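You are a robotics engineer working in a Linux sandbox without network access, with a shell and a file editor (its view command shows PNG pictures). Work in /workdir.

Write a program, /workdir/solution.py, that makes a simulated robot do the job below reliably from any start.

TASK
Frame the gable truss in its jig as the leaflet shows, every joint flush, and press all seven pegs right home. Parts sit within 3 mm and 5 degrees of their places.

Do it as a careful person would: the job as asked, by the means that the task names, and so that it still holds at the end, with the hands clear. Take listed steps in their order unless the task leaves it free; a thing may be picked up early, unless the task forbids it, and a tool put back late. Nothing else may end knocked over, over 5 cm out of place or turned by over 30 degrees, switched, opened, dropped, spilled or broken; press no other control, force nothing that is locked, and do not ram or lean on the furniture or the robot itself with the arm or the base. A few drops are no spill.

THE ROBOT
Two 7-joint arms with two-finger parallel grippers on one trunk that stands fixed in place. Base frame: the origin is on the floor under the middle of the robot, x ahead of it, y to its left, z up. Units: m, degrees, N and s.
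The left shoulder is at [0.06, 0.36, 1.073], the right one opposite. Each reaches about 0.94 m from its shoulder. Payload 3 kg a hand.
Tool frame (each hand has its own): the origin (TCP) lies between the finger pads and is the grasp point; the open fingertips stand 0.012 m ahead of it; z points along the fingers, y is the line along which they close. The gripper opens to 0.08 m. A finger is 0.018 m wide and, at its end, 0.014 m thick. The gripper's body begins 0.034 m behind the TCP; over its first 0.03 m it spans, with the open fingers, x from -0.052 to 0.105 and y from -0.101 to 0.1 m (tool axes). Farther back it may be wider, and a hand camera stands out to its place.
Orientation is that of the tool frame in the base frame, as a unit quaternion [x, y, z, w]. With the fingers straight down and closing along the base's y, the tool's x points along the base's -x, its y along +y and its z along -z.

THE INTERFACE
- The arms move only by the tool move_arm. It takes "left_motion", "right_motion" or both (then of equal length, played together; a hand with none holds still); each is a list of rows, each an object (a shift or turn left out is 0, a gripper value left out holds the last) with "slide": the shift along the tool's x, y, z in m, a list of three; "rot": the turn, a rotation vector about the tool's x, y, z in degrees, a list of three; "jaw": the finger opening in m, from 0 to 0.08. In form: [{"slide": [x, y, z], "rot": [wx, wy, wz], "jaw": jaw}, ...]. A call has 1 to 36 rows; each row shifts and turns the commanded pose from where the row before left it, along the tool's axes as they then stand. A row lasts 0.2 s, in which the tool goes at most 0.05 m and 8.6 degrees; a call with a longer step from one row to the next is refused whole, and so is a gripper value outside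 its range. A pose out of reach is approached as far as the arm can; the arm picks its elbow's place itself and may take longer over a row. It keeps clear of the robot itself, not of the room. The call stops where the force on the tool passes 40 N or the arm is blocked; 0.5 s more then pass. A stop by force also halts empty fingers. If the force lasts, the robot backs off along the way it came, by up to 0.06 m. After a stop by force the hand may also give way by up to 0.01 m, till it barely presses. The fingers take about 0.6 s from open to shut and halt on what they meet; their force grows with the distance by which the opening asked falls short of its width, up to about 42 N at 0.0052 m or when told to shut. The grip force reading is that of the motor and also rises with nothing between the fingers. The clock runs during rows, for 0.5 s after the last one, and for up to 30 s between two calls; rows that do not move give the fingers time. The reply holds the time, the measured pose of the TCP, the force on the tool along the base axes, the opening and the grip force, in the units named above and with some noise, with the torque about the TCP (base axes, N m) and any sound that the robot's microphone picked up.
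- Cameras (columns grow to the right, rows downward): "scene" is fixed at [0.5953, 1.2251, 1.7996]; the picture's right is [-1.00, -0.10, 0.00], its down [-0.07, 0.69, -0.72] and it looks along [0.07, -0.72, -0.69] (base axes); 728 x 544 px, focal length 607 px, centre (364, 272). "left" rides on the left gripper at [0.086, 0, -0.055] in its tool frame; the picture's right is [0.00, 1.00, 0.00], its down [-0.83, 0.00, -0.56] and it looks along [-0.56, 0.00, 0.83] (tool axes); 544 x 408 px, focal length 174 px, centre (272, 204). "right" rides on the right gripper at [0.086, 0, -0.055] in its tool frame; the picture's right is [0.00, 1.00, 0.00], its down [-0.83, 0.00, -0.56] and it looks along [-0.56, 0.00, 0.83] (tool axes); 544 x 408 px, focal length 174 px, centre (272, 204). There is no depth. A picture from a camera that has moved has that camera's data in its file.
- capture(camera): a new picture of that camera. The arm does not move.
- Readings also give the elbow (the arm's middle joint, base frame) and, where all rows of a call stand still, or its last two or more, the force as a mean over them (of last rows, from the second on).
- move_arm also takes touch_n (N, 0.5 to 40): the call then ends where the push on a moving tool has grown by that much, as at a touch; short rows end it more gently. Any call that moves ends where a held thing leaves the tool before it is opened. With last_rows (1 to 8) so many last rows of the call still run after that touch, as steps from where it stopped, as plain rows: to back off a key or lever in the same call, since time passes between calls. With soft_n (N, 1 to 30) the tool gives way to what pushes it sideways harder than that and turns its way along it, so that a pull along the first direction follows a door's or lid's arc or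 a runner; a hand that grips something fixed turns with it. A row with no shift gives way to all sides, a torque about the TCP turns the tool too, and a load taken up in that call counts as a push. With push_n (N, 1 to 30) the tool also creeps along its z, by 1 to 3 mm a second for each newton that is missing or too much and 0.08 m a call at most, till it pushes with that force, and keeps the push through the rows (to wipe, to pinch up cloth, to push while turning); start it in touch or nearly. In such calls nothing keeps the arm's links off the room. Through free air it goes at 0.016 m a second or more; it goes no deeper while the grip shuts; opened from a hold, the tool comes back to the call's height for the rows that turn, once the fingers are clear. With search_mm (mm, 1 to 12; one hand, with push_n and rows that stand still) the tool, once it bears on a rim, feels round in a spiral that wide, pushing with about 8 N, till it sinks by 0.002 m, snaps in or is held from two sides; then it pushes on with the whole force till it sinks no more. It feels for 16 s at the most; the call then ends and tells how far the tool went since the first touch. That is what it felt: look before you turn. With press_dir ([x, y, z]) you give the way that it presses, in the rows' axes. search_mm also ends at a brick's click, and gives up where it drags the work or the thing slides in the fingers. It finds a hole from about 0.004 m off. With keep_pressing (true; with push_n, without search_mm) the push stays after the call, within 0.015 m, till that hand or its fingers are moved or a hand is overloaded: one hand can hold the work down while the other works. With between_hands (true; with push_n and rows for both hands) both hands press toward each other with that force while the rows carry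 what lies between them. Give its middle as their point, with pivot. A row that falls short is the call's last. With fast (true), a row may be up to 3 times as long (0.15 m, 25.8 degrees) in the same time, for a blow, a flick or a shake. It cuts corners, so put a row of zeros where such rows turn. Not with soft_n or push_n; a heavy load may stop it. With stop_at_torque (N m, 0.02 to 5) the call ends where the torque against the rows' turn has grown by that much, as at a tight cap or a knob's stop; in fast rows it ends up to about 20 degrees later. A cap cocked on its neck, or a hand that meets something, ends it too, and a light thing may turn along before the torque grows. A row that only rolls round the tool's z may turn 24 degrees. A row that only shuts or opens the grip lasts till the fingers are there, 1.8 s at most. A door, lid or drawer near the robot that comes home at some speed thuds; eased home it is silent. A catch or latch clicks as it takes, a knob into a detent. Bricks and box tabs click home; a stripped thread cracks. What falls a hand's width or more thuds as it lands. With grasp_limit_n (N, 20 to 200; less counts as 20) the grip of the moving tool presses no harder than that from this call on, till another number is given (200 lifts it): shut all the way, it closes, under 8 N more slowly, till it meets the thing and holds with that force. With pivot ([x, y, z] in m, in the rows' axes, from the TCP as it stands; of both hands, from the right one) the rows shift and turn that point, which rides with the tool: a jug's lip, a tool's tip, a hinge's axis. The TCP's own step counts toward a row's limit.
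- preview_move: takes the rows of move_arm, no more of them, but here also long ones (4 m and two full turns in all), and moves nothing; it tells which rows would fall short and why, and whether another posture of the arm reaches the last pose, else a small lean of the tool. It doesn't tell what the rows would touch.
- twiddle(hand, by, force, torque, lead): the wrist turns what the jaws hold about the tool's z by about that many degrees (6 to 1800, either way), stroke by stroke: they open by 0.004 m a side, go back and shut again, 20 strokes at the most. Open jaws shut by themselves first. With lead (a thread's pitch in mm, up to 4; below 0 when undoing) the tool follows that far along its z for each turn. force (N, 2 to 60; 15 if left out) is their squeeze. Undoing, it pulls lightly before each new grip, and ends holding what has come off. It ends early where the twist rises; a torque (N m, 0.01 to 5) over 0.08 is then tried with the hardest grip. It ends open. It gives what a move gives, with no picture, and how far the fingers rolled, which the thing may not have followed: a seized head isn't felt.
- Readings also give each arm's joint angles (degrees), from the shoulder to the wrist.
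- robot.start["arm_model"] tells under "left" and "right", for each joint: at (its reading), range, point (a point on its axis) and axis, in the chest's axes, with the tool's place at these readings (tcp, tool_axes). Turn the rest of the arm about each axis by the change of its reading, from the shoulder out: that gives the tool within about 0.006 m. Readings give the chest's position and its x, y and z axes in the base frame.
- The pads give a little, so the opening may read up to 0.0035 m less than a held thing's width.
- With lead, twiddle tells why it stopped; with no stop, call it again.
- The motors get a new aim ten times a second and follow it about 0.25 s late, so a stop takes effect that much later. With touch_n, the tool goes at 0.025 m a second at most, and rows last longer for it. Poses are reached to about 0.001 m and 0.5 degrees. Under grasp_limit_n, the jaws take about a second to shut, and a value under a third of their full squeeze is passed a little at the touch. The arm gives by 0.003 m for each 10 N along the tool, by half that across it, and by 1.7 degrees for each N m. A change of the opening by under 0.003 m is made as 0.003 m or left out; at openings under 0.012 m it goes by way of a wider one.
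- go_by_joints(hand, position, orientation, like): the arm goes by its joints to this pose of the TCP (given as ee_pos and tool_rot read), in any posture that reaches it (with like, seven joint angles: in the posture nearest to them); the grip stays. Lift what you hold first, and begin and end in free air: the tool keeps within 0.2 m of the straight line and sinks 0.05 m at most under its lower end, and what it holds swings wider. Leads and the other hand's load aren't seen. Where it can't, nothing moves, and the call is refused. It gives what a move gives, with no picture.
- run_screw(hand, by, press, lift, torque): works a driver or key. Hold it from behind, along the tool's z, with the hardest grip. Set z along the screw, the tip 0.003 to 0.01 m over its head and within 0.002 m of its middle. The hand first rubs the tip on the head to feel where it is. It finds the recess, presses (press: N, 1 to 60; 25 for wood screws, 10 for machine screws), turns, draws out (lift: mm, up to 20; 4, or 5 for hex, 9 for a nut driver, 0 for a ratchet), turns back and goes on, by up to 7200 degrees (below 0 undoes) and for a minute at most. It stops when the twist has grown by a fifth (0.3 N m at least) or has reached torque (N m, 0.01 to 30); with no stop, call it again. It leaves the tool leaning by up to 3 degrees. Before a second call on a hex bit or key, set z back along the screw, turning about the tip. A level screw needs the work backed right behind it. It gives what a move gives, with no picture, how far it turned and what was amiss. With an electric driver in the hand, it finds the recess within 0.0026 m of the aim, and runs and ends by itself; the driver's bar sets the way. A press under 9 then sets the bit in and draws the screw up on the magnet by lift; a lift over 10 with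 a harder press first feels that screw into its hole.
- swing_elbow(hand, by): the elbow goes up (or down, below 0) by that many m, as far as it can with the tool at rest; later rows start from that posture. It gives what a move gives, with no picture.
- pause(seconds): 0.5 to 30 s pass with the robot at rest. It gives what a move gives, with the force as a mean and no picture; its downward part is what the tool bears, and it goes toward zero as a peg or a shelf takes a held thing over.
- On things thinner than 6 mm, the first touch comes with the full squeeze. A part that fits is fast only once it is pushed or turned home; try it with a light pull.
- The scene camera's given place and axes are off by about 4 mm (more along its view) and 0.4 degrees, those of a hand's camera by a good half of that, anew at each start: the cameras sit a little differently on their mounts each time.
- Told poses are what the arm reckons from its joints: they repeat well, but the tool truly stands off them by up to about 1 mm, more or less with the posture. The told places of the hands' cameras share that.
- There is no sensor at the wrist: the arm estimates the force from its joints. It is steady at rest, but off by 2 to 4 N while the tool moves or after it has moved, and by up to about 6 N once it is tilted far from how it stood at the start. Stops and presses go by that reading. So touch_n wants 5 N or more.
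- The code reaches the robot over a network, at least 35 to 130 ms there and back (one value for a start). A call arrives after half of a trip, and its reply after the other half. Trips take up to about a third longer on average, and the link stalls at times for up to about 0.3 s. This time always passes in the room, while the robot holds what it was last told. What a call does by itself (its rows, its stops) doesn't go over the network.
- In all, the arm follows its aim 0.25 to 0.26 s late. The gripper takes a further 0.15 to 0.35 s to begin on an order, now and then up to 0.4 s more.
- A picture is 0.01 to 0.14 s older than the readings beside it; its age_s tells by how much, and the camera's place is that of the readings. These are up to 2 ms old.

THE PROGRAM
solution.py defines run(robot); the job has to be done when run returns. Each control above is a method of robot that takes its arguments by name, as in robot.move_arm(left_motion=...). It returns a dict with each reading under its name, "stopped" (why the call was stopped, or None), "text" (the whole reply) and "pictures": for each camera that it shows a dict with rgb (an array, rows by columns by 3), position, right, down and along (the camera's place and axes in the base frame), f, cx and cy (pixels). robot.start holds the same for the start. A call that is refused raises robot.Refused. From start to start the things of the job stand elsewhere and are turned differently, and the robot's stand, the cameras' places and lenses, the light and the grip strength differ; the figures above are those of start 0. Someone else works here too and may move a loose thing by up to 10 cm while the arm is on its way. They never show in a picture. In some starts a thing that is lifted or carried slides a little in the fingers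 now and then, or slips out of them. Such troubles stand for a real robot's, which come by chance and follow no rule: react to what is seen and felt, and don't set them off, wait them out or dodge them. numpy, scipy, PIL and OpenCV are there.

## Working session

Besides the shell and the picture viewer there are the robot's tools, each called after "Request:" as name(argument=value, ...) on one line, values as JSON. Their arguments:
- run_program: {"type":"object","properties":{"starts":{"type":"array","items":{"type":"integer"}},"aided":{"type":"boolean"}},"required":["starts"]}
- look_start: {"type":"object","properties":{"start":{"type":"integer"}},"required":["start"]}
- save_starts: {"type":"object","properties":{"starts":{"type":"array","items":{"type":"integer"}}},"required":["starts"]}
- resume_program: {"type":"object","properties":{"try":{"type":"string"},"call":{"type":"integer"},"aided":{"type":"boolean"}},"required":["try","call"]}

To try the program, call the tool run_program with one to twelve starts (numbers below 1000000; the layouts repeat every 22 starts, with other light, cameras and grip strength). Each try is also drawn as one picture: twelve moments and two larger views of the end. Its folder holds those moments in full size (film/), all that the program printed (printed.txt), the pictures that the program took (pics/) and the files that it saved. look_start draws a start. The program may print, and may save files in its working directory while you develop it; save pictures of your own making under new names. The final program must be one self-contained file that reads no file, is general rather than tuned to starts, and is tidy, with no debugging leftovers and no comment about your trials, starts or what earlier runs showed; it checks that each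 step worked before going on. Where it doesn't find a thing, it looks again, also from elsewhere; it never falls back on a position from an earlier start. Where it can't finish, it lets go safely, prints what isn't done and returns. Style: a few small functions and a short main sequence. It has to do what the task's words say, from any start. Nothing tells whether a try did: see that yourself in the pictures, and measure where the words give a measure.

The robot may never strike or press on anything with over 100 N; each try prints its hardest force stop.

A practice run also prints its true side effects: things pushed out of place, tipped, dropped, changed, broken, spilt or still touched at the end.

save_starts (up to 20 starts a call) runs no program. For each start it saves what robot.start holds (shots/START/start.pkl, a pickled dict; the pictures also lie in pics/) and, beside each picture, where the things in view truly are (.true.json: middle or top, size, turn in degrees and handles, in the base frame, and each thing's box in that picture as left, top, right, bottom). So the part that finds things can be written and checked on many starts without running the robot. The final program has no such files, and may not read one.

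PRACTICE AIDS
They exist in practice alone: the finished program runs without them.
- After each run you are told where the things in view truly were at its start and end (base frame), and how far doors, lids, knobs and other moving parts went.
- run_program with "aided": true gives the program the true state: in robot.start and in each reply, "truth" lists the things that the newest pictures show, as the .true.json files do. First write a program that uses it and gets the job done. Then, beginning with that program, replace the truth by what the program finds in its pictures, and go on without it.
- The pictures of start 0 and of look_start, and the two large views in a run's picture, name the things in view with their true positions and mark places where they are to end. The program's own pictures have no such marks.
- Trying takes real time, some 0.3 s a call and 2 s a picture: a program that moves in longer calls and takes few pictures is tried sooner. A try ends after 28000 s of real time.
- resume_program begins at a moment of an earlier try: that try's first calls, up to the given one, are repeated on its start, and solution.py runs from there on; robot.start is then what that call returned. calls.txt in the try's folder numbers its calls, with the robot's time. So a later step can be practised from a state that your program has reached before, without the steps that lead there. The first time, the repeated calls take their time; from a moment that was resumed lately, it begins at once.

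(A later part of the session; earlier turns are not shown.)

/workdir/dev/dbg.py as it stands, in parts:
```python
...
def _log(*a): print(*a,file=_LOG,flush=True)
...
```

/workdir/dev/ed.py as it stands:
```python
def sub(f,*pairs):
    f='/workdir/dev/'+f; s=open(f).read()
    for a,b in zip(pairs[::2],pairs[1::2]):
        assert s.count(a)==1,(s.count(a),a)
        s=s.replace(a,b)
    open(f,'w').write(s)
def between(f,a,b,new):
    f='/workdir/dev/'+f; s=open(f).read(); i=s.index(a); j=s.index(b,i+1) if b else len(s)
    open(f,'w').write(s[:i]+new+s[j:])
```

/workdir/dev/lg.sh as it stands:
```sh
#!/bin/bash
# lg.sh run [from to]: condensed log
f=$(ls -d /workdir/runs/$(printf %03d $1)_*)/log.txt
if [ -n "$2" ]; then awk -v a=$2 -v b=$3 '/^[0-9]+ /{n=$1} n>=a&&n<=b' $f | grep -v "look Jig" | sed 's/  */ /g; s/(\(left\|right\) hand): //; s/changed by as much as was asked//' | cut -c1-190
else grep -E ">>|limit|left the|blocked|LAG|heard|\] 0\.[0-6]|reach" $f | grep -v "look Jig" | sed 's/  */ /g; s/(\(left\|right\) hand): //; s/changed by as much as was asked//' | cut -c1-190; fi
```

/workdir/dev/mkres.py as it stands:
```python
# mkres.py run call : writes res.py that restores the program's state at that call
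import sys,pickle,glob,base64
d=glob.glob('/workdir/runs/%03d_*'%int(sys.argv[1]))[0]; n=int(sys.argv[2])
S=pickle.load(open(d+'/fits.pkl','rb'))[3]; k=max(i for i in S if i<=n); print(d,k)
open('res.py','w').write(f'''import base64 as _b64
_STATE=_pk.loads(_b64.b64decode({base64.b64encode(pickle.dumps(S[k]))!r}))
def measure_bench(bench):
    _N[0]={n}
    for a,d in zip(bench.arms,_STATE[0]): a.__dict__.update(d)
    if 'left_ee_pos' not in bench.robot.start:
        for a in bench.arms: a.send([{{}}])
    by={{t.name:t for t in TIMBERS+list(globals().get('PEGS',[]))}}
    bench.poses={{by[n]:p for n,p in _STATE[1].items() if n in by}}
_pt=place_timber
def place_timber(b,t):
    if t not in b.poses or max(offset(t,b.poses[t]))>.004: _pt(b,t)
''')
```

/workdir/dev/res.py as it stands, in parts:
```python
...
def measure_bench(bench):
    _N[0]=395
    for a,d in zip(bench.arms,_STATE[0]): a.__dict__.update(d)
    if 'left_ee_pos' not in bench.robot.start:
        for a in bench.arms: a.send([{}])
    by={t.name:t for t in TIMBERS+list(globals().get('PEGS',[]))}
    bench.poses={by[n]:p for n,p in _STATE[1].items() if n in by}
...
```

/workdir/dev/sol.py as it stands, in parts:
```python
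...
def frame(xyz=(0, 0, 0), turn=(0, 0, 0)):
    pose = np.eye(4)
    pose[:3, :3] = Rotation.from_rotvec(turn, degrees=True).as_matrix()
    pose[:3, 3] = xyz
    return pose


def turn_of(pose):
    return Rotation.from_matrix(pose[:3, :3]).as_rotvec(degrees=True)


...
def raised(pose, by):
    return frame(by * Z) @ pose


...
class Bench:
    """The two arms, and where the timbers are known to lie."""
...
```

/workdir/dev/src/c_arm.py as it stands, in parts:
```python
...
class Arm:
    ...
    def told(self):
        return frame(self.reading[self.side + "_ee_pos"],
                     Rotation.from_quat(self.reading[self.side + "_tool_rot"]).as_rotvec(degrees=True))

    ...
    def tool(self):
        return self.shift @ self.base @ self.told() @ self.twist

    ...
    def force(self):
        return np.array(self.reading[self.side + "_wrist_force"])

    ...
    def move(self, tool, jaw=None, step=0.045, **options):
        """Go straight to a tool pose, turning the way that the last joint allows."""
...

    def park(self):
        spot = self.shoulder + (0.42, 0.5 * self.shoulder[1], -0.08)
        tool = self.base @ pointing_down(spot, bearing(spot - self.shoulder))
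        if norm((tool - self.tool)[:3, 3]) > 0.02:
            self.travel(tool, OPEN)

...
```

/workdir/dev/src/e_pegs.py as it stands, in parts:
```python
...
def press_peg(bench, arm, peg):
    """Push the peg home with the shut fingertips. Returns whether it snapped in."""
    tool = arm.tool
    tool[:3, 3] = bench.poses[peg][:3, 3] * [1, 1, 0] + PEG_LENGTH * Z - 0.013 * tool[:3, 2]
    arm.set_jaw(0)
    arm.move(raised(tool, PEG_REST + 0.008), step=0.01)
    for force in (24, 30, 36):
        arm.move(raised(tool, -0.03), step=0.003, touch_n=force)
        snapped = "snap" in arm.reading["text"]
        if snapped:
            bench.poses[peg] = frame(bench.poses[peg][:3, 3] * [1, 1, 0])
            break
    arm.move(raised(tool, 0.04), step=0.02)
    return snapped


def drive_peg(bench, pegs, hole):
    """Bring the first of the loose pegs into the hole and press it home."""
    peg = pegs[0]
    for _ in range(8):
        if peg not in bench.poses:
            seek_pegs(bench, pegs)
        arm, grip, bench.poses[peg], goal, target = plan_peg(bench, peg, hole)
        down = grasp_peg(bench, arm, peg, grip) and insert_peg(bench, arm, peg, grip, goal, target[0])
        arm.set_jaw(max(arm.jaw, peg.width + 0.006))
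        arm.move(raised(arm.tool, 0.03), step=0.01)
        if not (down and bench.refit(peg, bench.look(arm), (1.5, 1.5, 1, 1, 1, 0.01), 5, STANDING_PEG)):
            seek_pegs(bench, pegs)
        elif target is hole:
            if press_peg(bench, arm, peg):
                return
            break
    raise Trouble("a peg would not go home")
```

View /workdir/runs/011_start19/film.png

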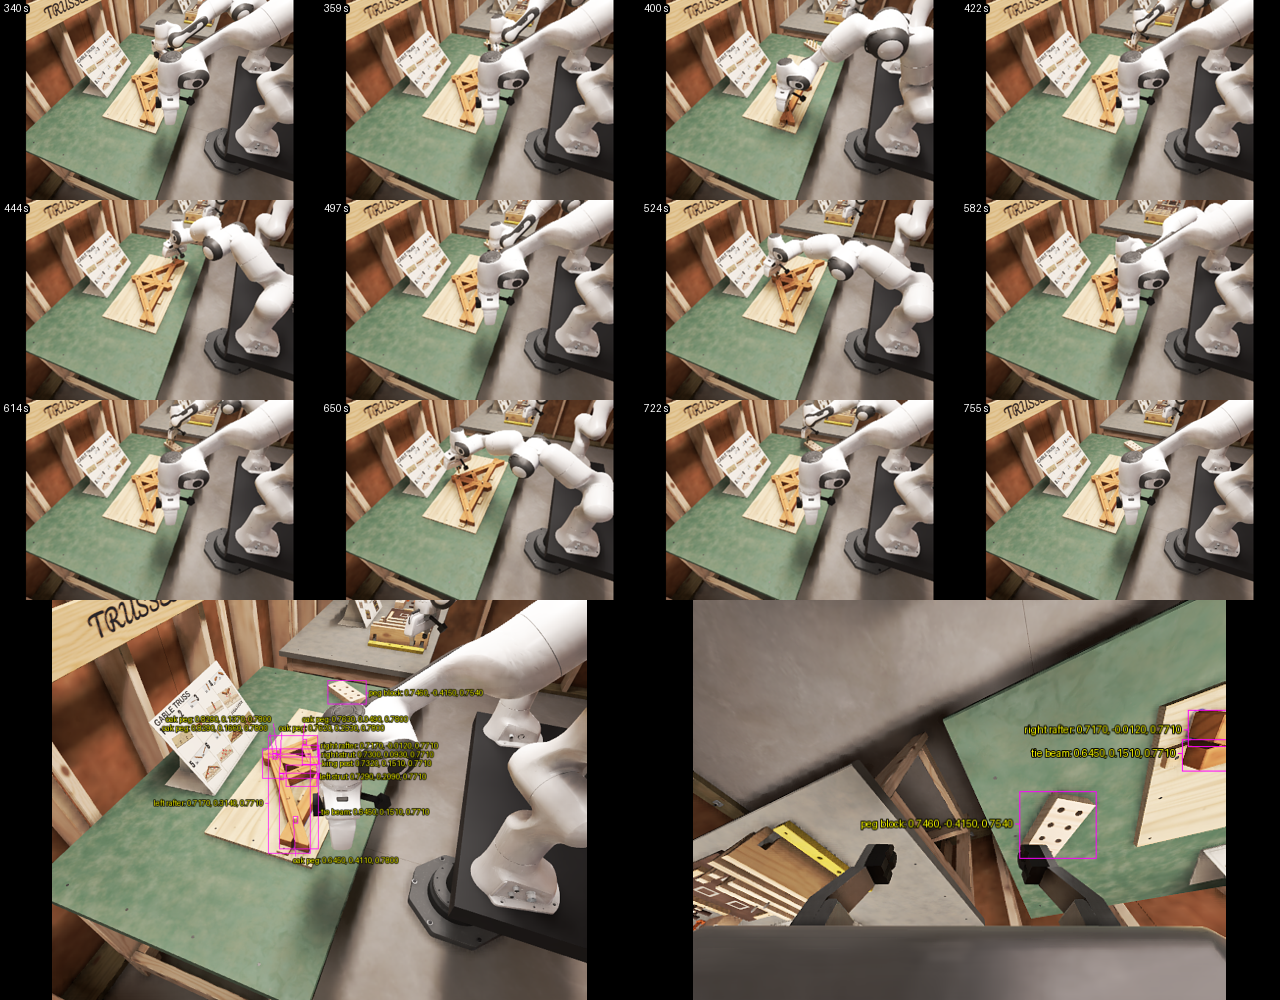

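```bash
cd /workdir/dev; ./lg.sh 11 366 376;  ./lg.sh 11 388 399; python3 - <<'E'
from ed import *
between('src/c_arm.py','        if self.reading["stopped"] or (','    def move(','''        stopped, told = self.reading["stopped"], self.told()
        if stopped and "on the row's line" not in stopped:
            self.aim = told
        elif norm((self.aim - told)[:3, 3]) > 0.0008:
            self.aim = frame(told[:3, 3], turn_of(self.aim))
        return stopped

''')
E
python3 mkres.py 11 395; cat > ex2.py <<'E'
def _run(robot):
    b=Bench(robot); measure_bench(b); a=b.arms[1]; R=a.told()[:3,:3]; _log(list(a.reading))
    def step(d):
        a.reading=robot.move_arm(right_motion=[{'slide':(np.array(d)/2@R).tolist()}]*2+[{}]*2); _log(np.array(d)*1000,a.tool[:3,3]*1000,a.force,a.reading['right_moment'],a.reading['stopped'],'snap' in a.reading['text'])
    step((0,0,0)); f0=a.force
    for k in range(22):
        f=a.force-f0; step((f[0]*.00015*(abs(f[0])>2),f[1]*.00015*(abs(f[1])>2),-.003))
        if 'snap' in a.reading['text'] or a.force[2]>33: break
    _log({k:v for k,v in a.reading.items() if k not in ('pictures',)})
    step((0,0,-.002))
E
./build.sh dbg.py res.py ex2.py
```

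```text
367 l insert_peg [186.2 -13.9 91. ] w11.7 F [0.1, 0.1, -2.9] 
368 l insert_peg [186.6 -14. 68.7] w11.7 F [-2.3, -0.4, -3.0] {'touch_n': 7} 
369 l drive_peg [186.6 -14. 68.8] w17.7 F [-2.4, -0.6, -3.0] 
370 l drive_peg [187.9 -13.4 98.3] w17.7 F [-3.5, -0.5, -2.6] 
 fit#74 refit stub [371] 0.72 d [-1.1 1. -0.9] [-0.15 -0.03 -0. ] at [183.7 -13.1 16.1] [ -0.16 0.01 -31.5 ]
372 l press_peg [187.6 -13.3 98.5] w0.0 F [-3.5, -0.5, -2.5] 
373 l press_peg [183.4 -11.2 92.7] w0.0 F [-2.3, -0.4, -1.3] 
374 l press_peg [184.6 -11.9 74.7] w0.0 F [-2.5, 0.3, -0.1] {'touch_n': 24} STOP row 17  
375 l press_peg [183.8 -12.6 70.5] w0.0 F [-4.3, 0.9, 9.2] {'touch_n': 30} STOP row 13  ['heard: snap']
376 l press_peg [182. -11.8 107.1] w0.0 F [-3.6, 0.4, -4.7] 
>> press_peg True
>> plan_peg ('right', 'lean 12', '[ 133.2 -559.4 -4.8] [ 0. 0. -3.75]', '[ 118.1 -102.5 17. ] [ 0. 0. 30.3]')
389 r insert_peg [ 118.8 -101.7 92.1] w11.7 F [-0.2, 0.5, -1.4] 
390 r insert_peg [ 118.5 -101.3 70.5] w11.7 F [0.5, -0.3, 0.6] {'touch_n': 7} 
391 r drive_peg [ 118.5 -101.2 70.5] w17.7 F [0.7, -0.3, 0.6] 
392 r drive_peg [ 118.7 -101.6 100.5] w17.7 F [0.6, -0.5, -0.7] 
 fit#81 refit stub [393] 0.92 d [-0.2 0.9 -0.7] [ 0.23 -0.04 0. ] at [ 117.5 -101.8 16.3] [ 0.23 0.02 30.3 ]
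394 r press_peg [ 118.8 -101.4 100.4] w0.0 F [0.6, -0.5, -0.6] 
395 r press_peg [ 115.3 -102.6 92.8] w0.0 F [1.4, -0.5, 0.3] 
396 r press_peg [ 116.2 -103.1 75.4] w0.0 F [0.5, -0.5, 0.0] {'touch_n': 24} STOP row 16  
397 r press_peg [ 115.9 -102.4 74.8] w0.0 F [-0.1, -0.9, 1.8] {'touch_n': 30} STOP row 11  
398 r press_peg [ 116.4 -101.4 70.9] w1.3 F [2.0, 0.4, 1.5] {'touch_n': 36} STOP row 12 passed its limit at 80 N ['heard: snap']
399 r press_peg [ 115. -103.8 105.9] w0.0 F [-0.5, -0.4, 0.3] 
>> press_peg True
>> plan_peg ('right', 'lean 0', '[ 168.5 -583.9 -5. ] [ 0. 0. -5.42]', '[ 0. -260. 17.] [ 0. 0. 23.4]')
/workdir/runs/011_start19 395
```

Request:
resume_program(try="011_start19", call=395)

```text
start 19: the program ran to its end; ended at 734 s after 24 calls; force stops 0; side effects: truss peg3 is still touched; picture: runs/012_start19/film.png
truly, at the start (base frame, m): tie beam middle [0.494, 0.178, 0.759], turned -90.0 degrees; king post middle [0.719, 0.737, 0.759], turned 169.0 degrees; left strut middle [0.479, 0.635, 0.759], turned -93.0 degrees; right strut middle [0.482, -0.334, 0.759], turned -76.0 degrees; left rafter middle [0.748, 0.612, 0.759], turned -6.0 degrees; right rafter middle [0.776, -0.282, 0.759], turned 3.0 degrees; oak peg middle [0.705, -0.366, 0.775], turned -124.0 degrees; oak peg middle [0.741, -0.39, 0.775], turned -124.0 degrees; oak peg middle [0.776, -0.414, 0.775], turned -124.0 degrees; oak peg middle [0.812, -0.438, 0.775], turned -124.0 degrees; oak peg middle [0.681, -0.401, 0.775], turned -124.0 degrees; oak peg middle [0.717, -0.425, 0.775], turned -124.0 degrees; oak peg middle [0.753, -0.449, 0.775], turned -124.0 degrees; peg block middle [0.747, -0.42, 0.754], turned -124.0 degrees
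truly, at the end (base frame, m): tie beam middle [0.644, 0.15, 0.771], turned -90.0 degrees; king post middle [0.732, 0.151, 0.771], turned 0.0 degrees; left strut middle [0.73, 0.209, 0.771], turned -127.0 degrees; right strut middle [0.729, 0.091, 0.771], turned -54.0 degrees; left rafter middle [0.717, 0.314, 0.771], turned -53.0 degrees; right rafter middle [0.716, -0.014, 0.771], turned -127.0 degrees; oak peg middle [0.763, 0.253, 0.78], turned -70.0 degrees; oak peg middle [0.664, 0.134, 0.796], turned -149.0 degrees; oak peg middle [0.745, 0.036, 0.796], turned -56.0 degrees; oak peg middle [0.645, 0.41, 0.78], turned -53.0 degrees; oak peg middle [0.83, 0.166, 0.784], turned -66.0 degrees; oak peg middle [0.828, 0.136, 0.798], turned -84.0 degrees; truss leaflet middle [1.073, 0.168, 0.873], turned -85.0 degrees
real s 36
```

```bash
cd /workdir; cut -c1-1500 runs/012*/log.txt; head -3 runs/011*/calls.txt; tail -2 runs/011*/calls.txt
```

```text
['stopped', 'text', 'time', 'left_ee_pos', 'left_tool_rot', 'left_wrist_force', 'left_moment', 'left_width', 'left_grasp_force', 'left_joint angles', 'left_elbow', 'right_ee_pos', 'right_tool_rot', 'right_wrist_force', 'right_moment', 'right_width', 'right_grasp_force', 'right_joint angles', 'right_elbow', "right joints allow a turn about the tool's z of", 'chest position', 'chest axes', 'stops so far', 'pictures', 'arm_model']
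[0 0 0] [ 117.2 -104.4  107.3] [ 0.  -0.5  0.2] [0.19, 0.13, 0.01] None False
[ 0.  0. -3.] [ 117.  -104.3  104.3] [ 0.8 -0.9  0.6] [0.11, 0.08, 0.2] None False
[ 0. -0. -3.] [ 116.5 -104.7  101.4] [ 1.1 -0.9 -0.7] [0.06, -0.01, -0.07] None False
[ 0. -0. -3.] [ 116.4 -104.7   97.6] [ 0.  -0.3 -0.3] [0.1, -0.11, 0.08] None False
[ 0.  0. -3.] [ 116.6 -104.7   95.1] [ 0.6 -0.3 -0.4] [0.02, 0.09, 0.11] None False
[ 0.  0. -3.] [ 116.5 -104.5   92. ] [ 0.3 -0.5 -0.6] [0.08, -0.07, 0.18] None False
[ 0.  0. -3.] [ 116.4 -104.6   88.9] [ 0.2 -1.1 -0.8] [0.28, -0.02, 0.1] None False
[ 0. -0. -3.] [ 116.2 -104.5   86.3] [-0.3 -1.3 -1.5] [0.3, -0.09, 0.14] None False
[-0. -0. -3.] [ 116.4 -104.5   82.5] [ 0.3 -0.1 -1.4] [0.08, 0.04, 0.06] None False
[ 0.  0. -3.] [ 116.  -104.5   79.2] [-0.5 -0.2 -0.3] [0.14, -0.18, 0.1] None False
[-0.  0. -3.] [ 116.2 -104.3   76.9] [-0.4 -0.1 -0.7] [0.06, -0.03, 0.27] None False
[-0.  0. -3.] [ 116.1 -104.5   73.7] [-1.  -0.7 -0.5] [0.11, -0.08, 0.15] None False
[-0. -0. -3.] [ 116.4 -105.2   69.8] [-0.4  0.3 -0.4] [0.02, -0.26, 0.15] None False
[-0.  0. -3.] [ 116.2 -105.1   67.4] [-0.6 -0.4 -0.1] [0.22, -0.17, 0.04] None False
[-0.  0. -3.] [ 115.9 -105.    66.3] [-0.3 -1.   2.7] [0.08, -0.13, 0.08] None False
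[-0. -0. -3.] [ 116.3 -104.4   66.1] [-1.  -0.8  6.8] [0.18, -0.02, -0.03] None False
[-0. -0. -3.] [ 116.5 -104.1   66.1] [-1.  -1.  10.9] [0.09, 0.03, -0.1] None False
[-0. -0. -3.] [ 117.  -104.3   66. ] [-2.9 -2.3 15. ] [-0.08, -0.09, 0.01] None False
[-0.4 -0.  -3. ] [ 117.  -104.2   65.9] [-2.7 -2.8 17.8] [-0.07, -0.05, 0.03] None False
[-0.4 -0.3 -3. ] [ 117.  -104.3   65.8] [-1.7 -1.8 21.4] [-0.04, -0.12, 0.03] None False
[-0. -0. -3.] [ 117.2 -104.    65.7] [-3.9 -4.1 26.5] [-0.05, -0.03, -0.03] None False
[-0.6 -0.5 -3. ] [ 117.2 -104.    65.7] [-3.2 -2.3 29.8] [-0.04, -0.04, -0.03] None False
[-0.5 -0.  -3. ] [ 117.2 -104.    65.7] [-5.4 -3.9 34.5] [-0.06, 0.02, -0.03] None False
{'stopped': None, 'text': "time: 732.8\nleft_ee_pos: [0.4753, 0.5388, 1.0076]\nleft_tool_rot: [-0.201, 0.98, -0.001, 0.007]\nleft_wrist_force: [-1.5, -2.7, -1.2]\nleft_mean force: [-1.43, -2.64, -1.09]\nleft_moment: [0.28, -0.16, -0.09]\nleft_width: 0.0798\nleft_grasp_force: 0.0\nleft_joint angles: [-24.6, -11.7, 1.2, 142.1, 0.8, 49.0, -0.7]\nleft_elbow: [0.076, 0.365, 1.3989]\nright_ee_pos: [0.7611, 0.0467, 0.8144]\nright_tool_rot: [-0.253, 0.963, 0.026, 0.088]\nright_wrist_force: [-5.4, -3.9, 34.5]\nright_mean force: [-5.38, -3.92, 34.46]\nright_moment: [-0.06, 0.02, -0.03]\nright_width: 0.0\nright_grasp_force: 24.8\nright_joint angles: [38.1, 64.5, -13.6, 58.9, 16.1, 47.7, -6.1]\nright_elbow: [0.324, -0.1778, 1.137]\nright joints allow a turn about the tool's z of: [130.0, -220.0]\nchest position: [-0.0009, -0.0001, 1.0729]\nchest axes: [[1.0, 0.0, 0.001], [0.0, 1.0, 0.0001], [-0.001, -0.0001, 1.0]]\nstops so far: 1, the hardest at 46 N", 'time': 732.8, 'left_ee_pos': [0.4753, 0.5388, 1.0076], 'left_tool_rot': [-0.201, 0.98, -0.001, 0.007], 'left_wrist_force': [-1.5, -2.7, -1.2], 'left_mean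 force': [-1.43, -2.64, -1.09], 'left_moment': [0.28, -0.16, -0.09], 'left_width': 0.0798, 'left_grasp_force': 0.0, 'left_joint angles': [-24.6, -11.7, 1.2, 142.1, 0.8, 49.0, -0.7], 'left_elbow': [0.076, 0.365, 1.3989], 'right_ee_pos': [0.7611, 0.0467, 0.8144], 'right_tool_rot': [-0.253, 0.963, 0.026, 0.088], 'right_wrist_force': [-5.4, -3.9, 34.5], 'right_mean force': [-5.38, -3.92, 34.
[ 0.  0. -2.] [ 117.2 -104.    65.7] [-3.6 -3.4 36.5] [-0.05, 0.01, -0.03] None False
1 4.5 s move_arm
2 6.9 s move_arm
3 6.9 s capture
419 751.3 s move_arm
420 755.4 s move_arm
```

```bash
cd /workdir/dev; python3 - <<'E'
from ed import *
sub('src/c_arm.py',"> 0.0008:","> 0.0008 and self.force[2] < 5:",
"    def park(",'''    def press(self, limit):
        """Bear down step by step, easing off sideways loads. Returns whether something snapped home."""
        rest, snapped = self.force, False
        for _ in range(18):
            load = self.force - rest
            if load[2] > (12 if snapped else limit):
                break
            nudge = frame(np.r_[0.00012 * load[:2], -0.003 if load[2] < 25 else -0.002])
            self.move(nudge @ self.shift @ self.base @ self.aim @ self.twist, step=0.003)
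            snapped |= "snap" in self.reading["text"]
        return snapped

    def park(''')
between('src/e_pegs.py',"    for force in (24","def drive_peg(",'''    arm.move(raised(tool, 0.008), step=0.003, touch_n=8)
    snapped = arm.press(33)
    arm.move(raised(tool, 0.04), step=0.02)
    if snapped:
        bench.poses[peg] = frame(bench.poses[peg][:3, 3] * [1, 1, 0])
    return snapped


''')
E
python3 mkres.py 9 200; ./build.sh dbg.py res.py
```

```text
/workdir/runs/009_start19 200
```

Request:
resume_program(try="009_start19", call=200)

```text
start 19: the program ran to its end; ended at 797 s after 267 calls; force stops 1, the hardest at 40 N; side effects: none; picture: runs/013_start19/film.png
truly, at the start (base frame, m): tie beam middle [0.494, 0.178, 0.759], turned -90.0 degrees; king post middle [0.719, 0.737, 0.759], turned 169.0 degrees; left strut middle [0.479, 0.635, 0.759], turned -93.0 degrees; right strut middle [0.482, -0.334, 0.759], turned -76.0 degrees; left rafter middle [0.748, 0.612, 0.759], turned -6.0 degrees; right rafter middle [0.776, -0.282, 0.759], turned 3.0 degrees; oak peg middle [0.705, -0.366, 0.775], turned -124.0 degrees; oak peg middle [0.741, -0.39, 0.775], turned -124.0 degrees; oak peg middle [0.776, -0.414, 0.775], turned -124.0 degrees; oak peg middle [0.812, -0.438, 0.775], turned -124.0 degrees; oak peg middle [0.681, -0.401, 0.775], turned -124.0 degrees; oak peg middle [0.717, -0.425, 0.775], turned -124.0 degrees; oak peg middle [0.753, -0.449, 0.775], turned -124.0 degrees; peg block middle [0.747, -0.42, 0.754], turned -124.0 degrees
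truly, at the end (base frame, m): tie beam middle [0.644, 0.149, 0.771], turned -90.0 degrees; king post middle [0.731, 0.15, 0.771], turned 0.0 degrees; left strut middle [0.729, 0.209, 0.771], turned -127.0 degrees; right strut middle [0.729, 0.092, 0.771], turned -53.0 degrees; left rafter middle [0.716, 0.313, 0.771], turned -53.0 degrees; right rafter middle [0.718, -0.013, 0.771], turned -127.0 degrees; oak peg middle [0.762, 0.252, 0.78], turned -68.0 degrees; oak peg middle [0.763, 0.048, 0.78], turned -93.0 degrees; oak peg middle [0.645, -0.11, 0.78], turned -95.0 degrees; oak peg middle [0.643, 0.409, 0.779], turned -52.0 degrees; oak peg middle [0.828, 0.165, 0.78], turned -70.0 degrees; oak peg middle [0.828, 0.135, 0.78], turned -87.0 degrees; peg block middle [0.747, -0.42, 0.754], turned -124.0 degrees
real s 538
```

```bash
cd /workdir; dev/lg.sh 13 1 999 | grep -E "press|>>|\] 0\.[0-6]" | sed 's/LAG \(\[[^]]*\]\) \[[^]]*\]/\1/' | cut -c1-130
```

```text
>> find_standing_pegs ([202, 204], [array([ 109.8, -598.5, -4.8]), array([ 133.1, -563.7, -4.8]), array([ 61.7, -516.5, -5. ]), ar
>> plan_peg ('right', 'lean 0', '[ 38.5 -551.4 -4.7] [ 0. 0. -3.59]', '[ 0. -260. 17.] [ 0. 0. 23.4]')
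>> plan_peg ('left', 'lean 0', '[ -0.4 -261.9 16.4] [ 0. 0. -39.2]', '[ 0. 260. 17.] [0. 0. 4.66]')
233 l press_peg [ -0.2 259.8 101.3] w0.0 F [-0.5, 0.9, -2.2] 
234 l press_peg [ -2.5 259. 92.9] w0.0 F [-0.3, -0.7, -0.3] 
235 l press_peg [ -1.9 259.5 78.1] w0.0 F [0.0, -0.7, 4.9] {'touch_n': 8} 
236 l press [ -1.3 259.4 75.9] w0.0 F [-1.7, -0.8, 3.4] 
237 l press [ -1.1 259.3 74.7] w0.0 F [-1.3, -2.5, 8.7] 
238 l press [ -1.1 259. 73.8] w0.0 F [-3.9, -1.1, 12.0] [ 0.6 -0.2 3.9] 
239 l press [ -1.7 259.3 70.4] w0.0 F [-3.8, -1.1, 10.5] [0.4 0.2 3.5] ['heard: snap']
240 l press [ -1.9 259.1 69.4] w0.0 F [-3.0, -3.2, 14.9] [ 0.7 -0. 5.5] 
241 l press [ -1.6 259.1 69.4] w0.0 F [-4.7, -3.3, 21.7] [1.3 0.3 8.5] 
242 l press_peg [ -3.3 258.8 104.4] w0.0 F [-1.2, -0.2, -3.0] 
>> press_peg True
>> plan_peg ('right', 'lean 0', '[ 61.7 -516.5 -5. ] [ 0. 0. -0.36]', '[ 0. -260. 17.] [ 0. 0. 23.4]')
>> plan_peg ('left', 'lean 0', '[ -0.9 -261.6 16.4] [ 0. 0. -39.2]', '[118.1 102.5 17. ] [ 0. 0. -8.93]')
272 l press_peg [119.5 102.4 99.6] w0.0 F [-1.0, 1.5, -2.7] 
273 l press_peg [115.3 101.8 92.8] w0.0 F [-0.5, 0.5, -0.8] 
274 l press_peg [116.6 102. 78.5] w0.0 F [-1.6, -0.9, 3.2] {'touch_n': 8} 
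275 l press [116.9 101.4 76.3] w0.0 F [-2.5, -2.0, 3.9] 
276 l press [116.6 101.3 75.7] w0.0 F [-3.5, -2.3, 8.8] 
277 l press [117.3 101.7 75.1] w0.0 F [-5.4, -0.1, 12.2] [0.7 0.6 4.8] 
278 l press [117.2 101.7 74.4] w0.0 F [-4.9, 0.3, 15.0] [1.1 0.5 7.1] 
279 l press [116.7 101.5 70.2] w0.0 F [-2.6, 2.3, 13.8] [1. 0.2 5.9] ['heard: snap']
280 l press [116.7 101.5 70.2] w0.0 F [-5.1, 2.9, 19.2] [ 1.1 -0.2 8.9] 
281 l press_peg [115. 102.8 105. ] w0.0 F [-1.0, -1.5, -3.0] 
>> press_peg True
>> plan_peg ('right', 'lean 0', '[ 74.1 -574.9 -4.6] [ 0. 0. -5.42]', '[ 0. -260. 17.] [ 0. 0. 23.4]')
>> plan_peg ('left', 'lean 6', '[ -2. -263. 15.6] [ 0. 0. -39.33]', '[184.1 14.5 17. ] [ 0. 0. -14.49]')
319 l press_peg [183.7 15.5 98.9] w0.0 F [-2.3, -1.9, -3.3] 
320 l press_peg [181.4 15.8 93.1] w0.0 F [0.1, -2.2, -1.4] 
321 l press_peg [182.3 16.1 81.9] w0.0 F [-0.8, 0.2, -0.7] {'touch_n': 8} STOP row 9  
322 l press [182.5 16. 80.9] w0.0 F [0.1, -1.4, 0.3] 
323 l press [182.8 15.6 79.8] w0.0 F [-1.7, -1.6, 2.1] 
324 l press [182.6 15.5 77.1] w0.0 F [-1.8, -1.2, 4.2] 
325 l press [182.7 15.6 76.2] w0.0 F [-2.4, 0.0, 8.4] 
326 l press [183. 15.5 75.7] w0.0 F [-3.9, 0.5, 11.8] [0.6 0.3 4.9] 
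327 l press [183.3 15.2 75. ] w0.0 F [-3.2, 1.8, 13.8] [ 1.3 -0.1 7.2] 
328 l press [182.8 15.3 74.4] w0.0 F [-5.1, 1.0, 17.6] [ 1.1 -0.2 9.6] 
329 l press [182.8 15.3 74.3] w0.0 F [-7.0, 1.4, 20.9] [ 1.6 -0.3 12.5] 
330 l press [181.4 16. 70.4] w0.0 F [-2.1, -0.9, 0.2] STOP row 3 passed its limit at 40 N ['heard: snap']
331 l press [181.7 15.8 70.3] w0.0 F [-3.4, -0.5, 3.8] 
332 l press [181.7 15.4 70.2] w0.0 F [-6.4, 0.4, 13.3] [ 0.3 -0.3 2.9] 
333 l press_peg [181.6 15.7 104.3] w0.0 F [-0.8, -0.9, -2.0] 
>> press_peg True
>> plan_peg ('right', 'lean 0', '[ 97.3 -540.1 -5. ] [ 0. 0. -2.33]', '[ 0. 0. 17.] [ 0. 0. 41.29]')
349 r press_peg [ -0.6 -0.2 100.6] w0.0 F [0.5, 0.4, -0.2] 
350 r press_peg [-0.1 1.3 92.5] w0.0 F [-0.1, -0.7, 1.0] 
351 r press_peg [-0.5 1.1 78.8] w0.0 F [-0.3, -0.2, 5.4] {'touch_n': 8} [-0.2 0.6 2.8] 
352 r press [ 0. 1.1 76.5] w0.0 F [-0.2, -0.4, 5.8] [0.3 0.6 3.5] 
353 r press [ 0.3 1.1 76. ] w0.0 F [-0.7, -0.7, 9.7] [0.6 0.6 6. ] 
354 r press [ 0.6 1.2 75.4] w0.0 F [-1.0, -0.8, 12.4] [1. 0.7 8.4] 
355 r press [ 0.9 1.6 74.9] w0.0 F [-2.1, -1.0, 17.0] [ 1.3 1.2 10.9] 
356 r press [ 1. 1.6 74.7] w0.0 F [-4.6, -2.7, 20.6] [ 1.7 1.3 13.7] 
357 r press [ 0.4 1.2 70.4] w0.0 F [-4.0, -2.3, 19.2] [ 1.6 1.2 12.4] ['heard: snap']
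358 r press_peg [ -0.2 0.1 108.8] w0.0 F [-0.6, 0.3, 0.1] 
>> press_peg True
>> plan_peg ('right', 'lean 0', '[ 109.8 -598.5 -4.8] [ 0. 0. -7.08]', '[ 0. -260. 17.] [ 0. 0. 23.4]')
>> plan_peg ('left', 'lean 6', '[ -2.1 -262.6 15.5] [ 0. 0. -39.31]', '[184.1 -14.5 17. ] [ 0. 0. -31.5]')
389 l press_peg [184.2 -17.6 99.8] w0.0 F [-1.5, -0.5, -2.5] 
390 l press_peg [183.3 -16.7 93.6] w0.0 F [0.4, 0.1, -0.9] 
391 l press_peg [183.7 -15.9 78.3] w0.0 F [-1.2, -1.3, 2.4] {'touch_n': 8} 
392 l press [183.9 -15.9 76.8] w0.0 F [-4.1, -1.5, 3.3] 
393 l press [184. -15.7 76. ] w0.0 F [-5.4, 0.1, 6.9] 
394 l press [183.8 -15.9 74.4] w0.0 F [-4.3, -0.1, 8.8] [ 0.7 -0.1 3.6] 
395 l press [183.3 -15.5 70.9] w0.0 F [-3.2, -1.0, 8.6] [0.6 0.2 3.1] ['heard: snap']
396 l press [183.5 -15.1 70.4] w0.0 F [-2.9, -0.5, 13.0] [1.1 0.5 5.6] 
397 l press [183.5 -15.4 70.2] w0.0 F [-4.5, 0.4, 17.6] [1.3 0.1 8.4] 
398 l press_peg [182.4 -16.5 103.6] w0.0 F [-1.5, -1.0, -2.1] 
>> press_peg True
>> plan_peg ('right', 'lean 12', '[ 133.1 -563.7 -4.8] [ 0. 0. -4.09]', '[ 118.1 -102.5 17. ] [ 0. 0. 30.3]')
 fit#74 refit right rafter [410] 0.52 d [ 4. 0.8 -0.5] [-0.01 -0.01 -0.29] at [ 1.3 0.3 -1.6] [-0.08 0.1 -0.26]
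 fit#77 refit right rafter [414] 0.57 d [ 3.5 1.2 -0.3] [-0.01 -0.01 -0.28] at [ 0.7 0.1 -1.4] [-0.08 0.1 -0.25]
 fit#80 refit right rafter [418] 0.45 d [ 1. -0.4 -0. ] [-0. 0.01 -0.01] at [ 1.7 0.7 -1.4] [-0.08 0.1 -0.25]
 fit#83 refit right rafter [422] 0.64 d [ 1.3 -0.5 -0.6] [0.01 0.02 0.05] at [ 1.9 0.9 -2. ] [-0.09 0.12 -0.2 ]
428 r press_peg [ 120.7 -102.7 99. ] w0.0 F [-0.8, 0.7, -0.3] 
429 r press_peg [ 116.6 -103.1 92.8] w0.0 F [-0.9, 0.5, -0.9] 
430 r press_peg [ 117.3 -103.4 82.3] w0.0 F [-0.7, -0.1, 0.4] {'touch_n': 8} STOP row 9  
431 r press [ 116.3 -103.6 80.7] w0.0 F [-0.5, 0.1, 2.2] 
432 r press [ 116.6 -103.7 79.1] w0.0 F [-1.7, -0.8, 5.0] 
433 r press [ 116.6 -103.4 77.3] w0.0 F [-1.9, -0.9, 5.3] [0.4 0.3 2.6] 
434 r press [ 116.7 -103.7 76.2] w0.0 F [-2.7, -0.9, 9.4] [0.6 0.1 4.5] 
435 r press [ 116.6 -103.7 75.7] w0.0 F [-2.1, -1.1, 13.2] [0.8 0.2 7. ] 
436 r press [ 116.8 -103.5 75.4] w0.0 F [-3.8, -2.0, 16.4] [1.1 0.5 9.7] 
437 r press [ 116.4 -103.5 74.2] w0.0 F [-2.7, -2.0, 18.9] [ 1.1 0.7 11.5] 
438 r press [ 116. -103.1 71.9] w0.0 F [-2.4, -2.0, 15.4] [ 1. 1.3 12.2] 
439 r press [ 115.8 -103.2 70.3] w0.0 F [-5.8, -2.9, 21.6] [ 1. 1.5 13.6] ['heard: snap']
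440 r press_peg [ 115.9 -102.5 106.9] w0.0 F [-1.8, -0.2, 0.4] 
>> press_peg True
>> plan_peg ('right', 'lean 0', '[ 168.1 -587.6 -4.3] [ 0. 0. -5.71]', '[ 0. -260. 17.] [ 0. 0. 23.4]')
457 r press_peg [ 1.9 -259.7 100.1] w0.0 F [0.3, 0.5, 0.0] 
458 r press_peg [ 1. -260.4 92.5] w0.0 F [-0.8, -0.6, 0.6] 
459 r press_peg [ 1.4 -259.9 82.2] w0.0 F [-0.9, -1.0, 0.6] {'touch_n': 8} STOP row 8  
460 r press [ 0.8 -260.2 80.2] w0.0 F [-1.5, -0.4, 4.0] 
461 r press [ 0.7 -260.2 78.5] w0.0 F [-3.2, -1.3, 6.6] 
462 r press [ 0.5 -260.3 76.2] w0.0 F [-1.6, -0.2, 8.8] 
463 r press [ 0.4 -260.1 75.4] w0.0 F [-1.6, -0.5, 12.0] [ 0. -0. 4.2] 
464 r press [ 0.2 -260.2 74.7] w0.0 F [-3.3, -1.3, 16.6] [-0.1 -0.2 6.5] 
465 r press [ 0.2 -260.6 71. ] w0.0 F [-4.3, -2.8, 15.6] [ 0.2 -0.5 5.8] ['heard: snap']
466 r press_peg [ 0.1 -261.2 106.4] w0.0 F [-0.1, 0.1, 0.2] 
>> press_peg True
```

```bash
cd /workdir/dev; ./lg.sh 13 300 318 | cut -c1-150; ./lg.sh 13 408 427| cut -c1-150; python3 rp.py 13 74 80 83 $(grep -o "fit#[0-9]* refit left rafter" ../runs/013*/log.txt | sed 's/fit#//; s/ .*//' | sed -n '2,4p')
```

```text
300 l grasp_peg [ -1.3 -261.8 65.1] w28.1 F [-2.8, -0.7, -1.6] {'touch_n': 8} 
301 l close_on [ -1.3 -261.8 65.1] w11.7 F [-2.9, -0.4, -1.5] 
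302 l insert_peg [ -1.3 -261.8 89.5] w11.7 F [-1.5, -0.7, -2.1] 
303 l travel [ -1.8 -262.1 115.2] w11.7 F [0.3, -1.2, -2.8] 
304 l travel [184.5 14.9 118.4] w11.7 F [-0.8, -1.0, -1.6] 
 fit#40 refit left rafter [305] 0.87 d [ 0.6 0.4 -0.7] [ 0. 0.01 -0.04] at [ 1.4 -0.4 -2. ] [-0.06 0.13 0.14]
 fit#41 refit peg [305] 0.82 d [ 0.2 -0.2 0.9] [-0. 0.52 0. ] at [184.6 14.6 69.3] [ 0.21 0.3 -14.69]
306 l insert_peg [186.5 13.8 91. ] w11.7 F [-2.7, 0.9, -1.9] 
307 l insert_peg [185.6 14.5 84.7] w11.7 F [-1.5, -0.2, -2.8] {'touch_n': 7} STOP row 7  
308 l insert_peg [185.8 14.6 114.2] w11.7 F [-1.1, -1.0, -3.0] 
 fit#43 refit left rafter [309] 0.97 d [-0.1 -0.1 0. ] [-0. -0.01 0.08] at [ 1.3 -0.4 -1.9] [-0.07 0.13 0.22]
 fit#44 refit peg [309] 0.87 d [ 0. -0.1 -0.1] [-0.05 0.33 0. ] at [185.8 14.4 64.7] [ 0.4 0.18 -14.2 ]
310 l insert_peg [188.5 14.5 90.5] w11.7 F [-2.3, -2.2, -1.8] 
311 l insert_peg [188.2 14.6 88.1] w11.7 F [-2.6, -0.2, -2.0] {'touch_n': 7} STOP row 6  
312 l insert_peg [187.3 13.8 114.2] w11.7 F [-2.2, -1.8, -2.2] 
 fit#46 refit left rafter [313] 0.94 d [0.2 0. 0.1] [-0. -0. 0.02] at [ 1.5 -0.5 -1.8] [-0.07 0.13 0.23]
 fit#47 refit peg [313] 0.92 d [ 0.2 0.2 -0.3] [ 0.08 -0.09 0. ] at [187.7 13.7 64.4] [ 0.12 -0.15 -14.11]
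314 l insert_peg [184.6 15.8 90.5] w11.7 F [-2.0, -1.2, -1.3] 
315 l insert_peg [184.2 15.2 68.7] w11.7 F [-2.0, -0.2, -1.1] {'touch_n': 7} 
316 l drive_peg [183.9 15.7 68.7] w17.7 F [-0.2, -1.0, -1.5] 
317 l drive_peg [184. 16. 98.8] w17.7 F [-2.3, -1.9, -3.3] 
 fit#49 refit stub [318] 0.95 d [-1.3 0.4 -1.1] [ 0.29 0.01 -0. ] at [182.9 15.2 15.9] [ 0.29 -0.03 -14.49]
408 r travel [ 99.6 -563.5 115.7] w11.7 F [-0.6, 0.4, -0.1] 
409 r travel [ 118.8 -102.4 116.1] w11.7 F [1.0, 0.1, 0.1] 
 fit#74 refit right rafter [410] 0.52 d [ 4. 0.8 -0.5] [-0.01 -0.01 -0.29] at [ 1.3 0.3 -1.6] [-0.08 0.1 -0.26]
 fit#75 refit peg [410] 1.00 d [ 0.4 0.2 -0.3] [-0.07 -0.71 0. ] at [ 119.1 -102.1 65.8] [-0.01 -0.58 30.53]
411 r insert_peg [ 117.2 -106.6 91.9] w11.7 F [-0.5, -1.7, 0.1] 
412 r insert_peg [ 117. -106.4 87.3] w11.7 F [-0.7, -2.0, 0.2] {'touch_n': 7} STOP row 7  
413 r insert_peg [ 117.3 -106.7 115.1] w11.7 F [-0.8, -0.6, -1.1] 
 fit#77 refit right rafter [414] 0.57 d [ 3.5 1.2 -0.3] [-0.01 -0.01 -0.28] at [ 0.7 0.1 -1.4] [-0.08 0.1 -0.25]
 fit#78 refit peg [414] 1.00 d [0. 0.2 0.1] [-0.04 0.18 0. ] at [ 117.5 -106.1 65.1] [-0.09 0.52 30.42]
415 r insert_peg [ 120.2 -101.8 91.8] w11.7 F [-1.1, -0.3, -0.6] 
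416 r insert_peg [ 120.8 -101.5 86.6] w11.7 F [-0.5, 1.1, -0.5] {'touch_n': 7} STOP row 7  
417 r insert_peg [ 120.1 -102.3 115.6] w11.7 F [-0.7, -1.7, -0.7] 
 fit#80 refit right rafter [418] 0.45 d [ 1. -0.4 -0. ] [-0. 0.01 -0.01] at [ 1.7 0.7 -1.4] [-0.08 0.1 -0.25]
 fit#81 refit peg [418] 1.00 d [ 0.1 0. -0. ] [-0.07 -0.1 0. ] at [ 120.4 -101.8 65.4] [-0.08 0.07 29.94]
419 r insert_peg [ 116.5 -104.2 92. ] w11.7 F [-0.5, 0.9, -0.4] 
420 r insert_peg [ 116.7 -103.8 87.7] w11.7 F [1.0, 0.2, 0.0] {'touch_n': 7} STOP row 7  
421 r insert_peg [ 117.6 -104.4 115.5] w11.7 F [0.1, -0.2, -0.7] 
 fit#83 refit right rafter [422] 0.64 d [ 1.3 -0.5 -0.6] [0.01 0.02 0.05] at [ 1.9 0.9 -2. ] [-0.09 0.12 -0.2 ]
 fit#84 refit peg [422] 1.00 d [ 0. -0.1 -0.3] [-0.06 -0.06 0. ] at [ 117.9 -104.1 65. ] [-0.13 -0. 29.94]
423 r insert_peg [ 120.4 -102.6 90.8] w11.7 F [1.7, -0.2, 1.2] 
424 r insert_peg [ 120.4 -102.3 69.1] w11.7 F [-1.7, 0.0, -0.1] {'touch_n': 7} 
425 r drive_peg [ 120.5 -102.2 69.1] w17.7 F [-1.1, 0.0, -0.6] 
426 r drive_peg [ 120.8 -102.6 99.1] w17.7 F [-1.0, 0.6, -0.2] 
 fit#86 refit stub [427] 0.87 d [ 0.3 0.5 -0. ] [ 0.16 -0.02 -0. ] at [ 118.2 -101.9 17. ] [ 0.16 0.02 30.3 ]
74 right rafter 0.52 [ 1.3  0.3 -1.6] [-0.1  0.1 -0.3]
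80 right rafter 0.45 [ 1.7  0.7 -1.4] [-0.1  0.1 -0.3]
83 right rafter 0.64 [ 1.9  0.9 -2. ] [-0.1  0.1 -0.2]
26 left rafter 0.99 [ 0.8 -0.2 -1.2] [-0.1  0.1  0.2]
40 left rafter 0.87 [ 1.4 -0.4 -2. ] [-0.1  0.1  0.1]
43 left rafter 0.97 [ 1.3 -0.4 -1.9] [-0.1  0.1  0.2]
```

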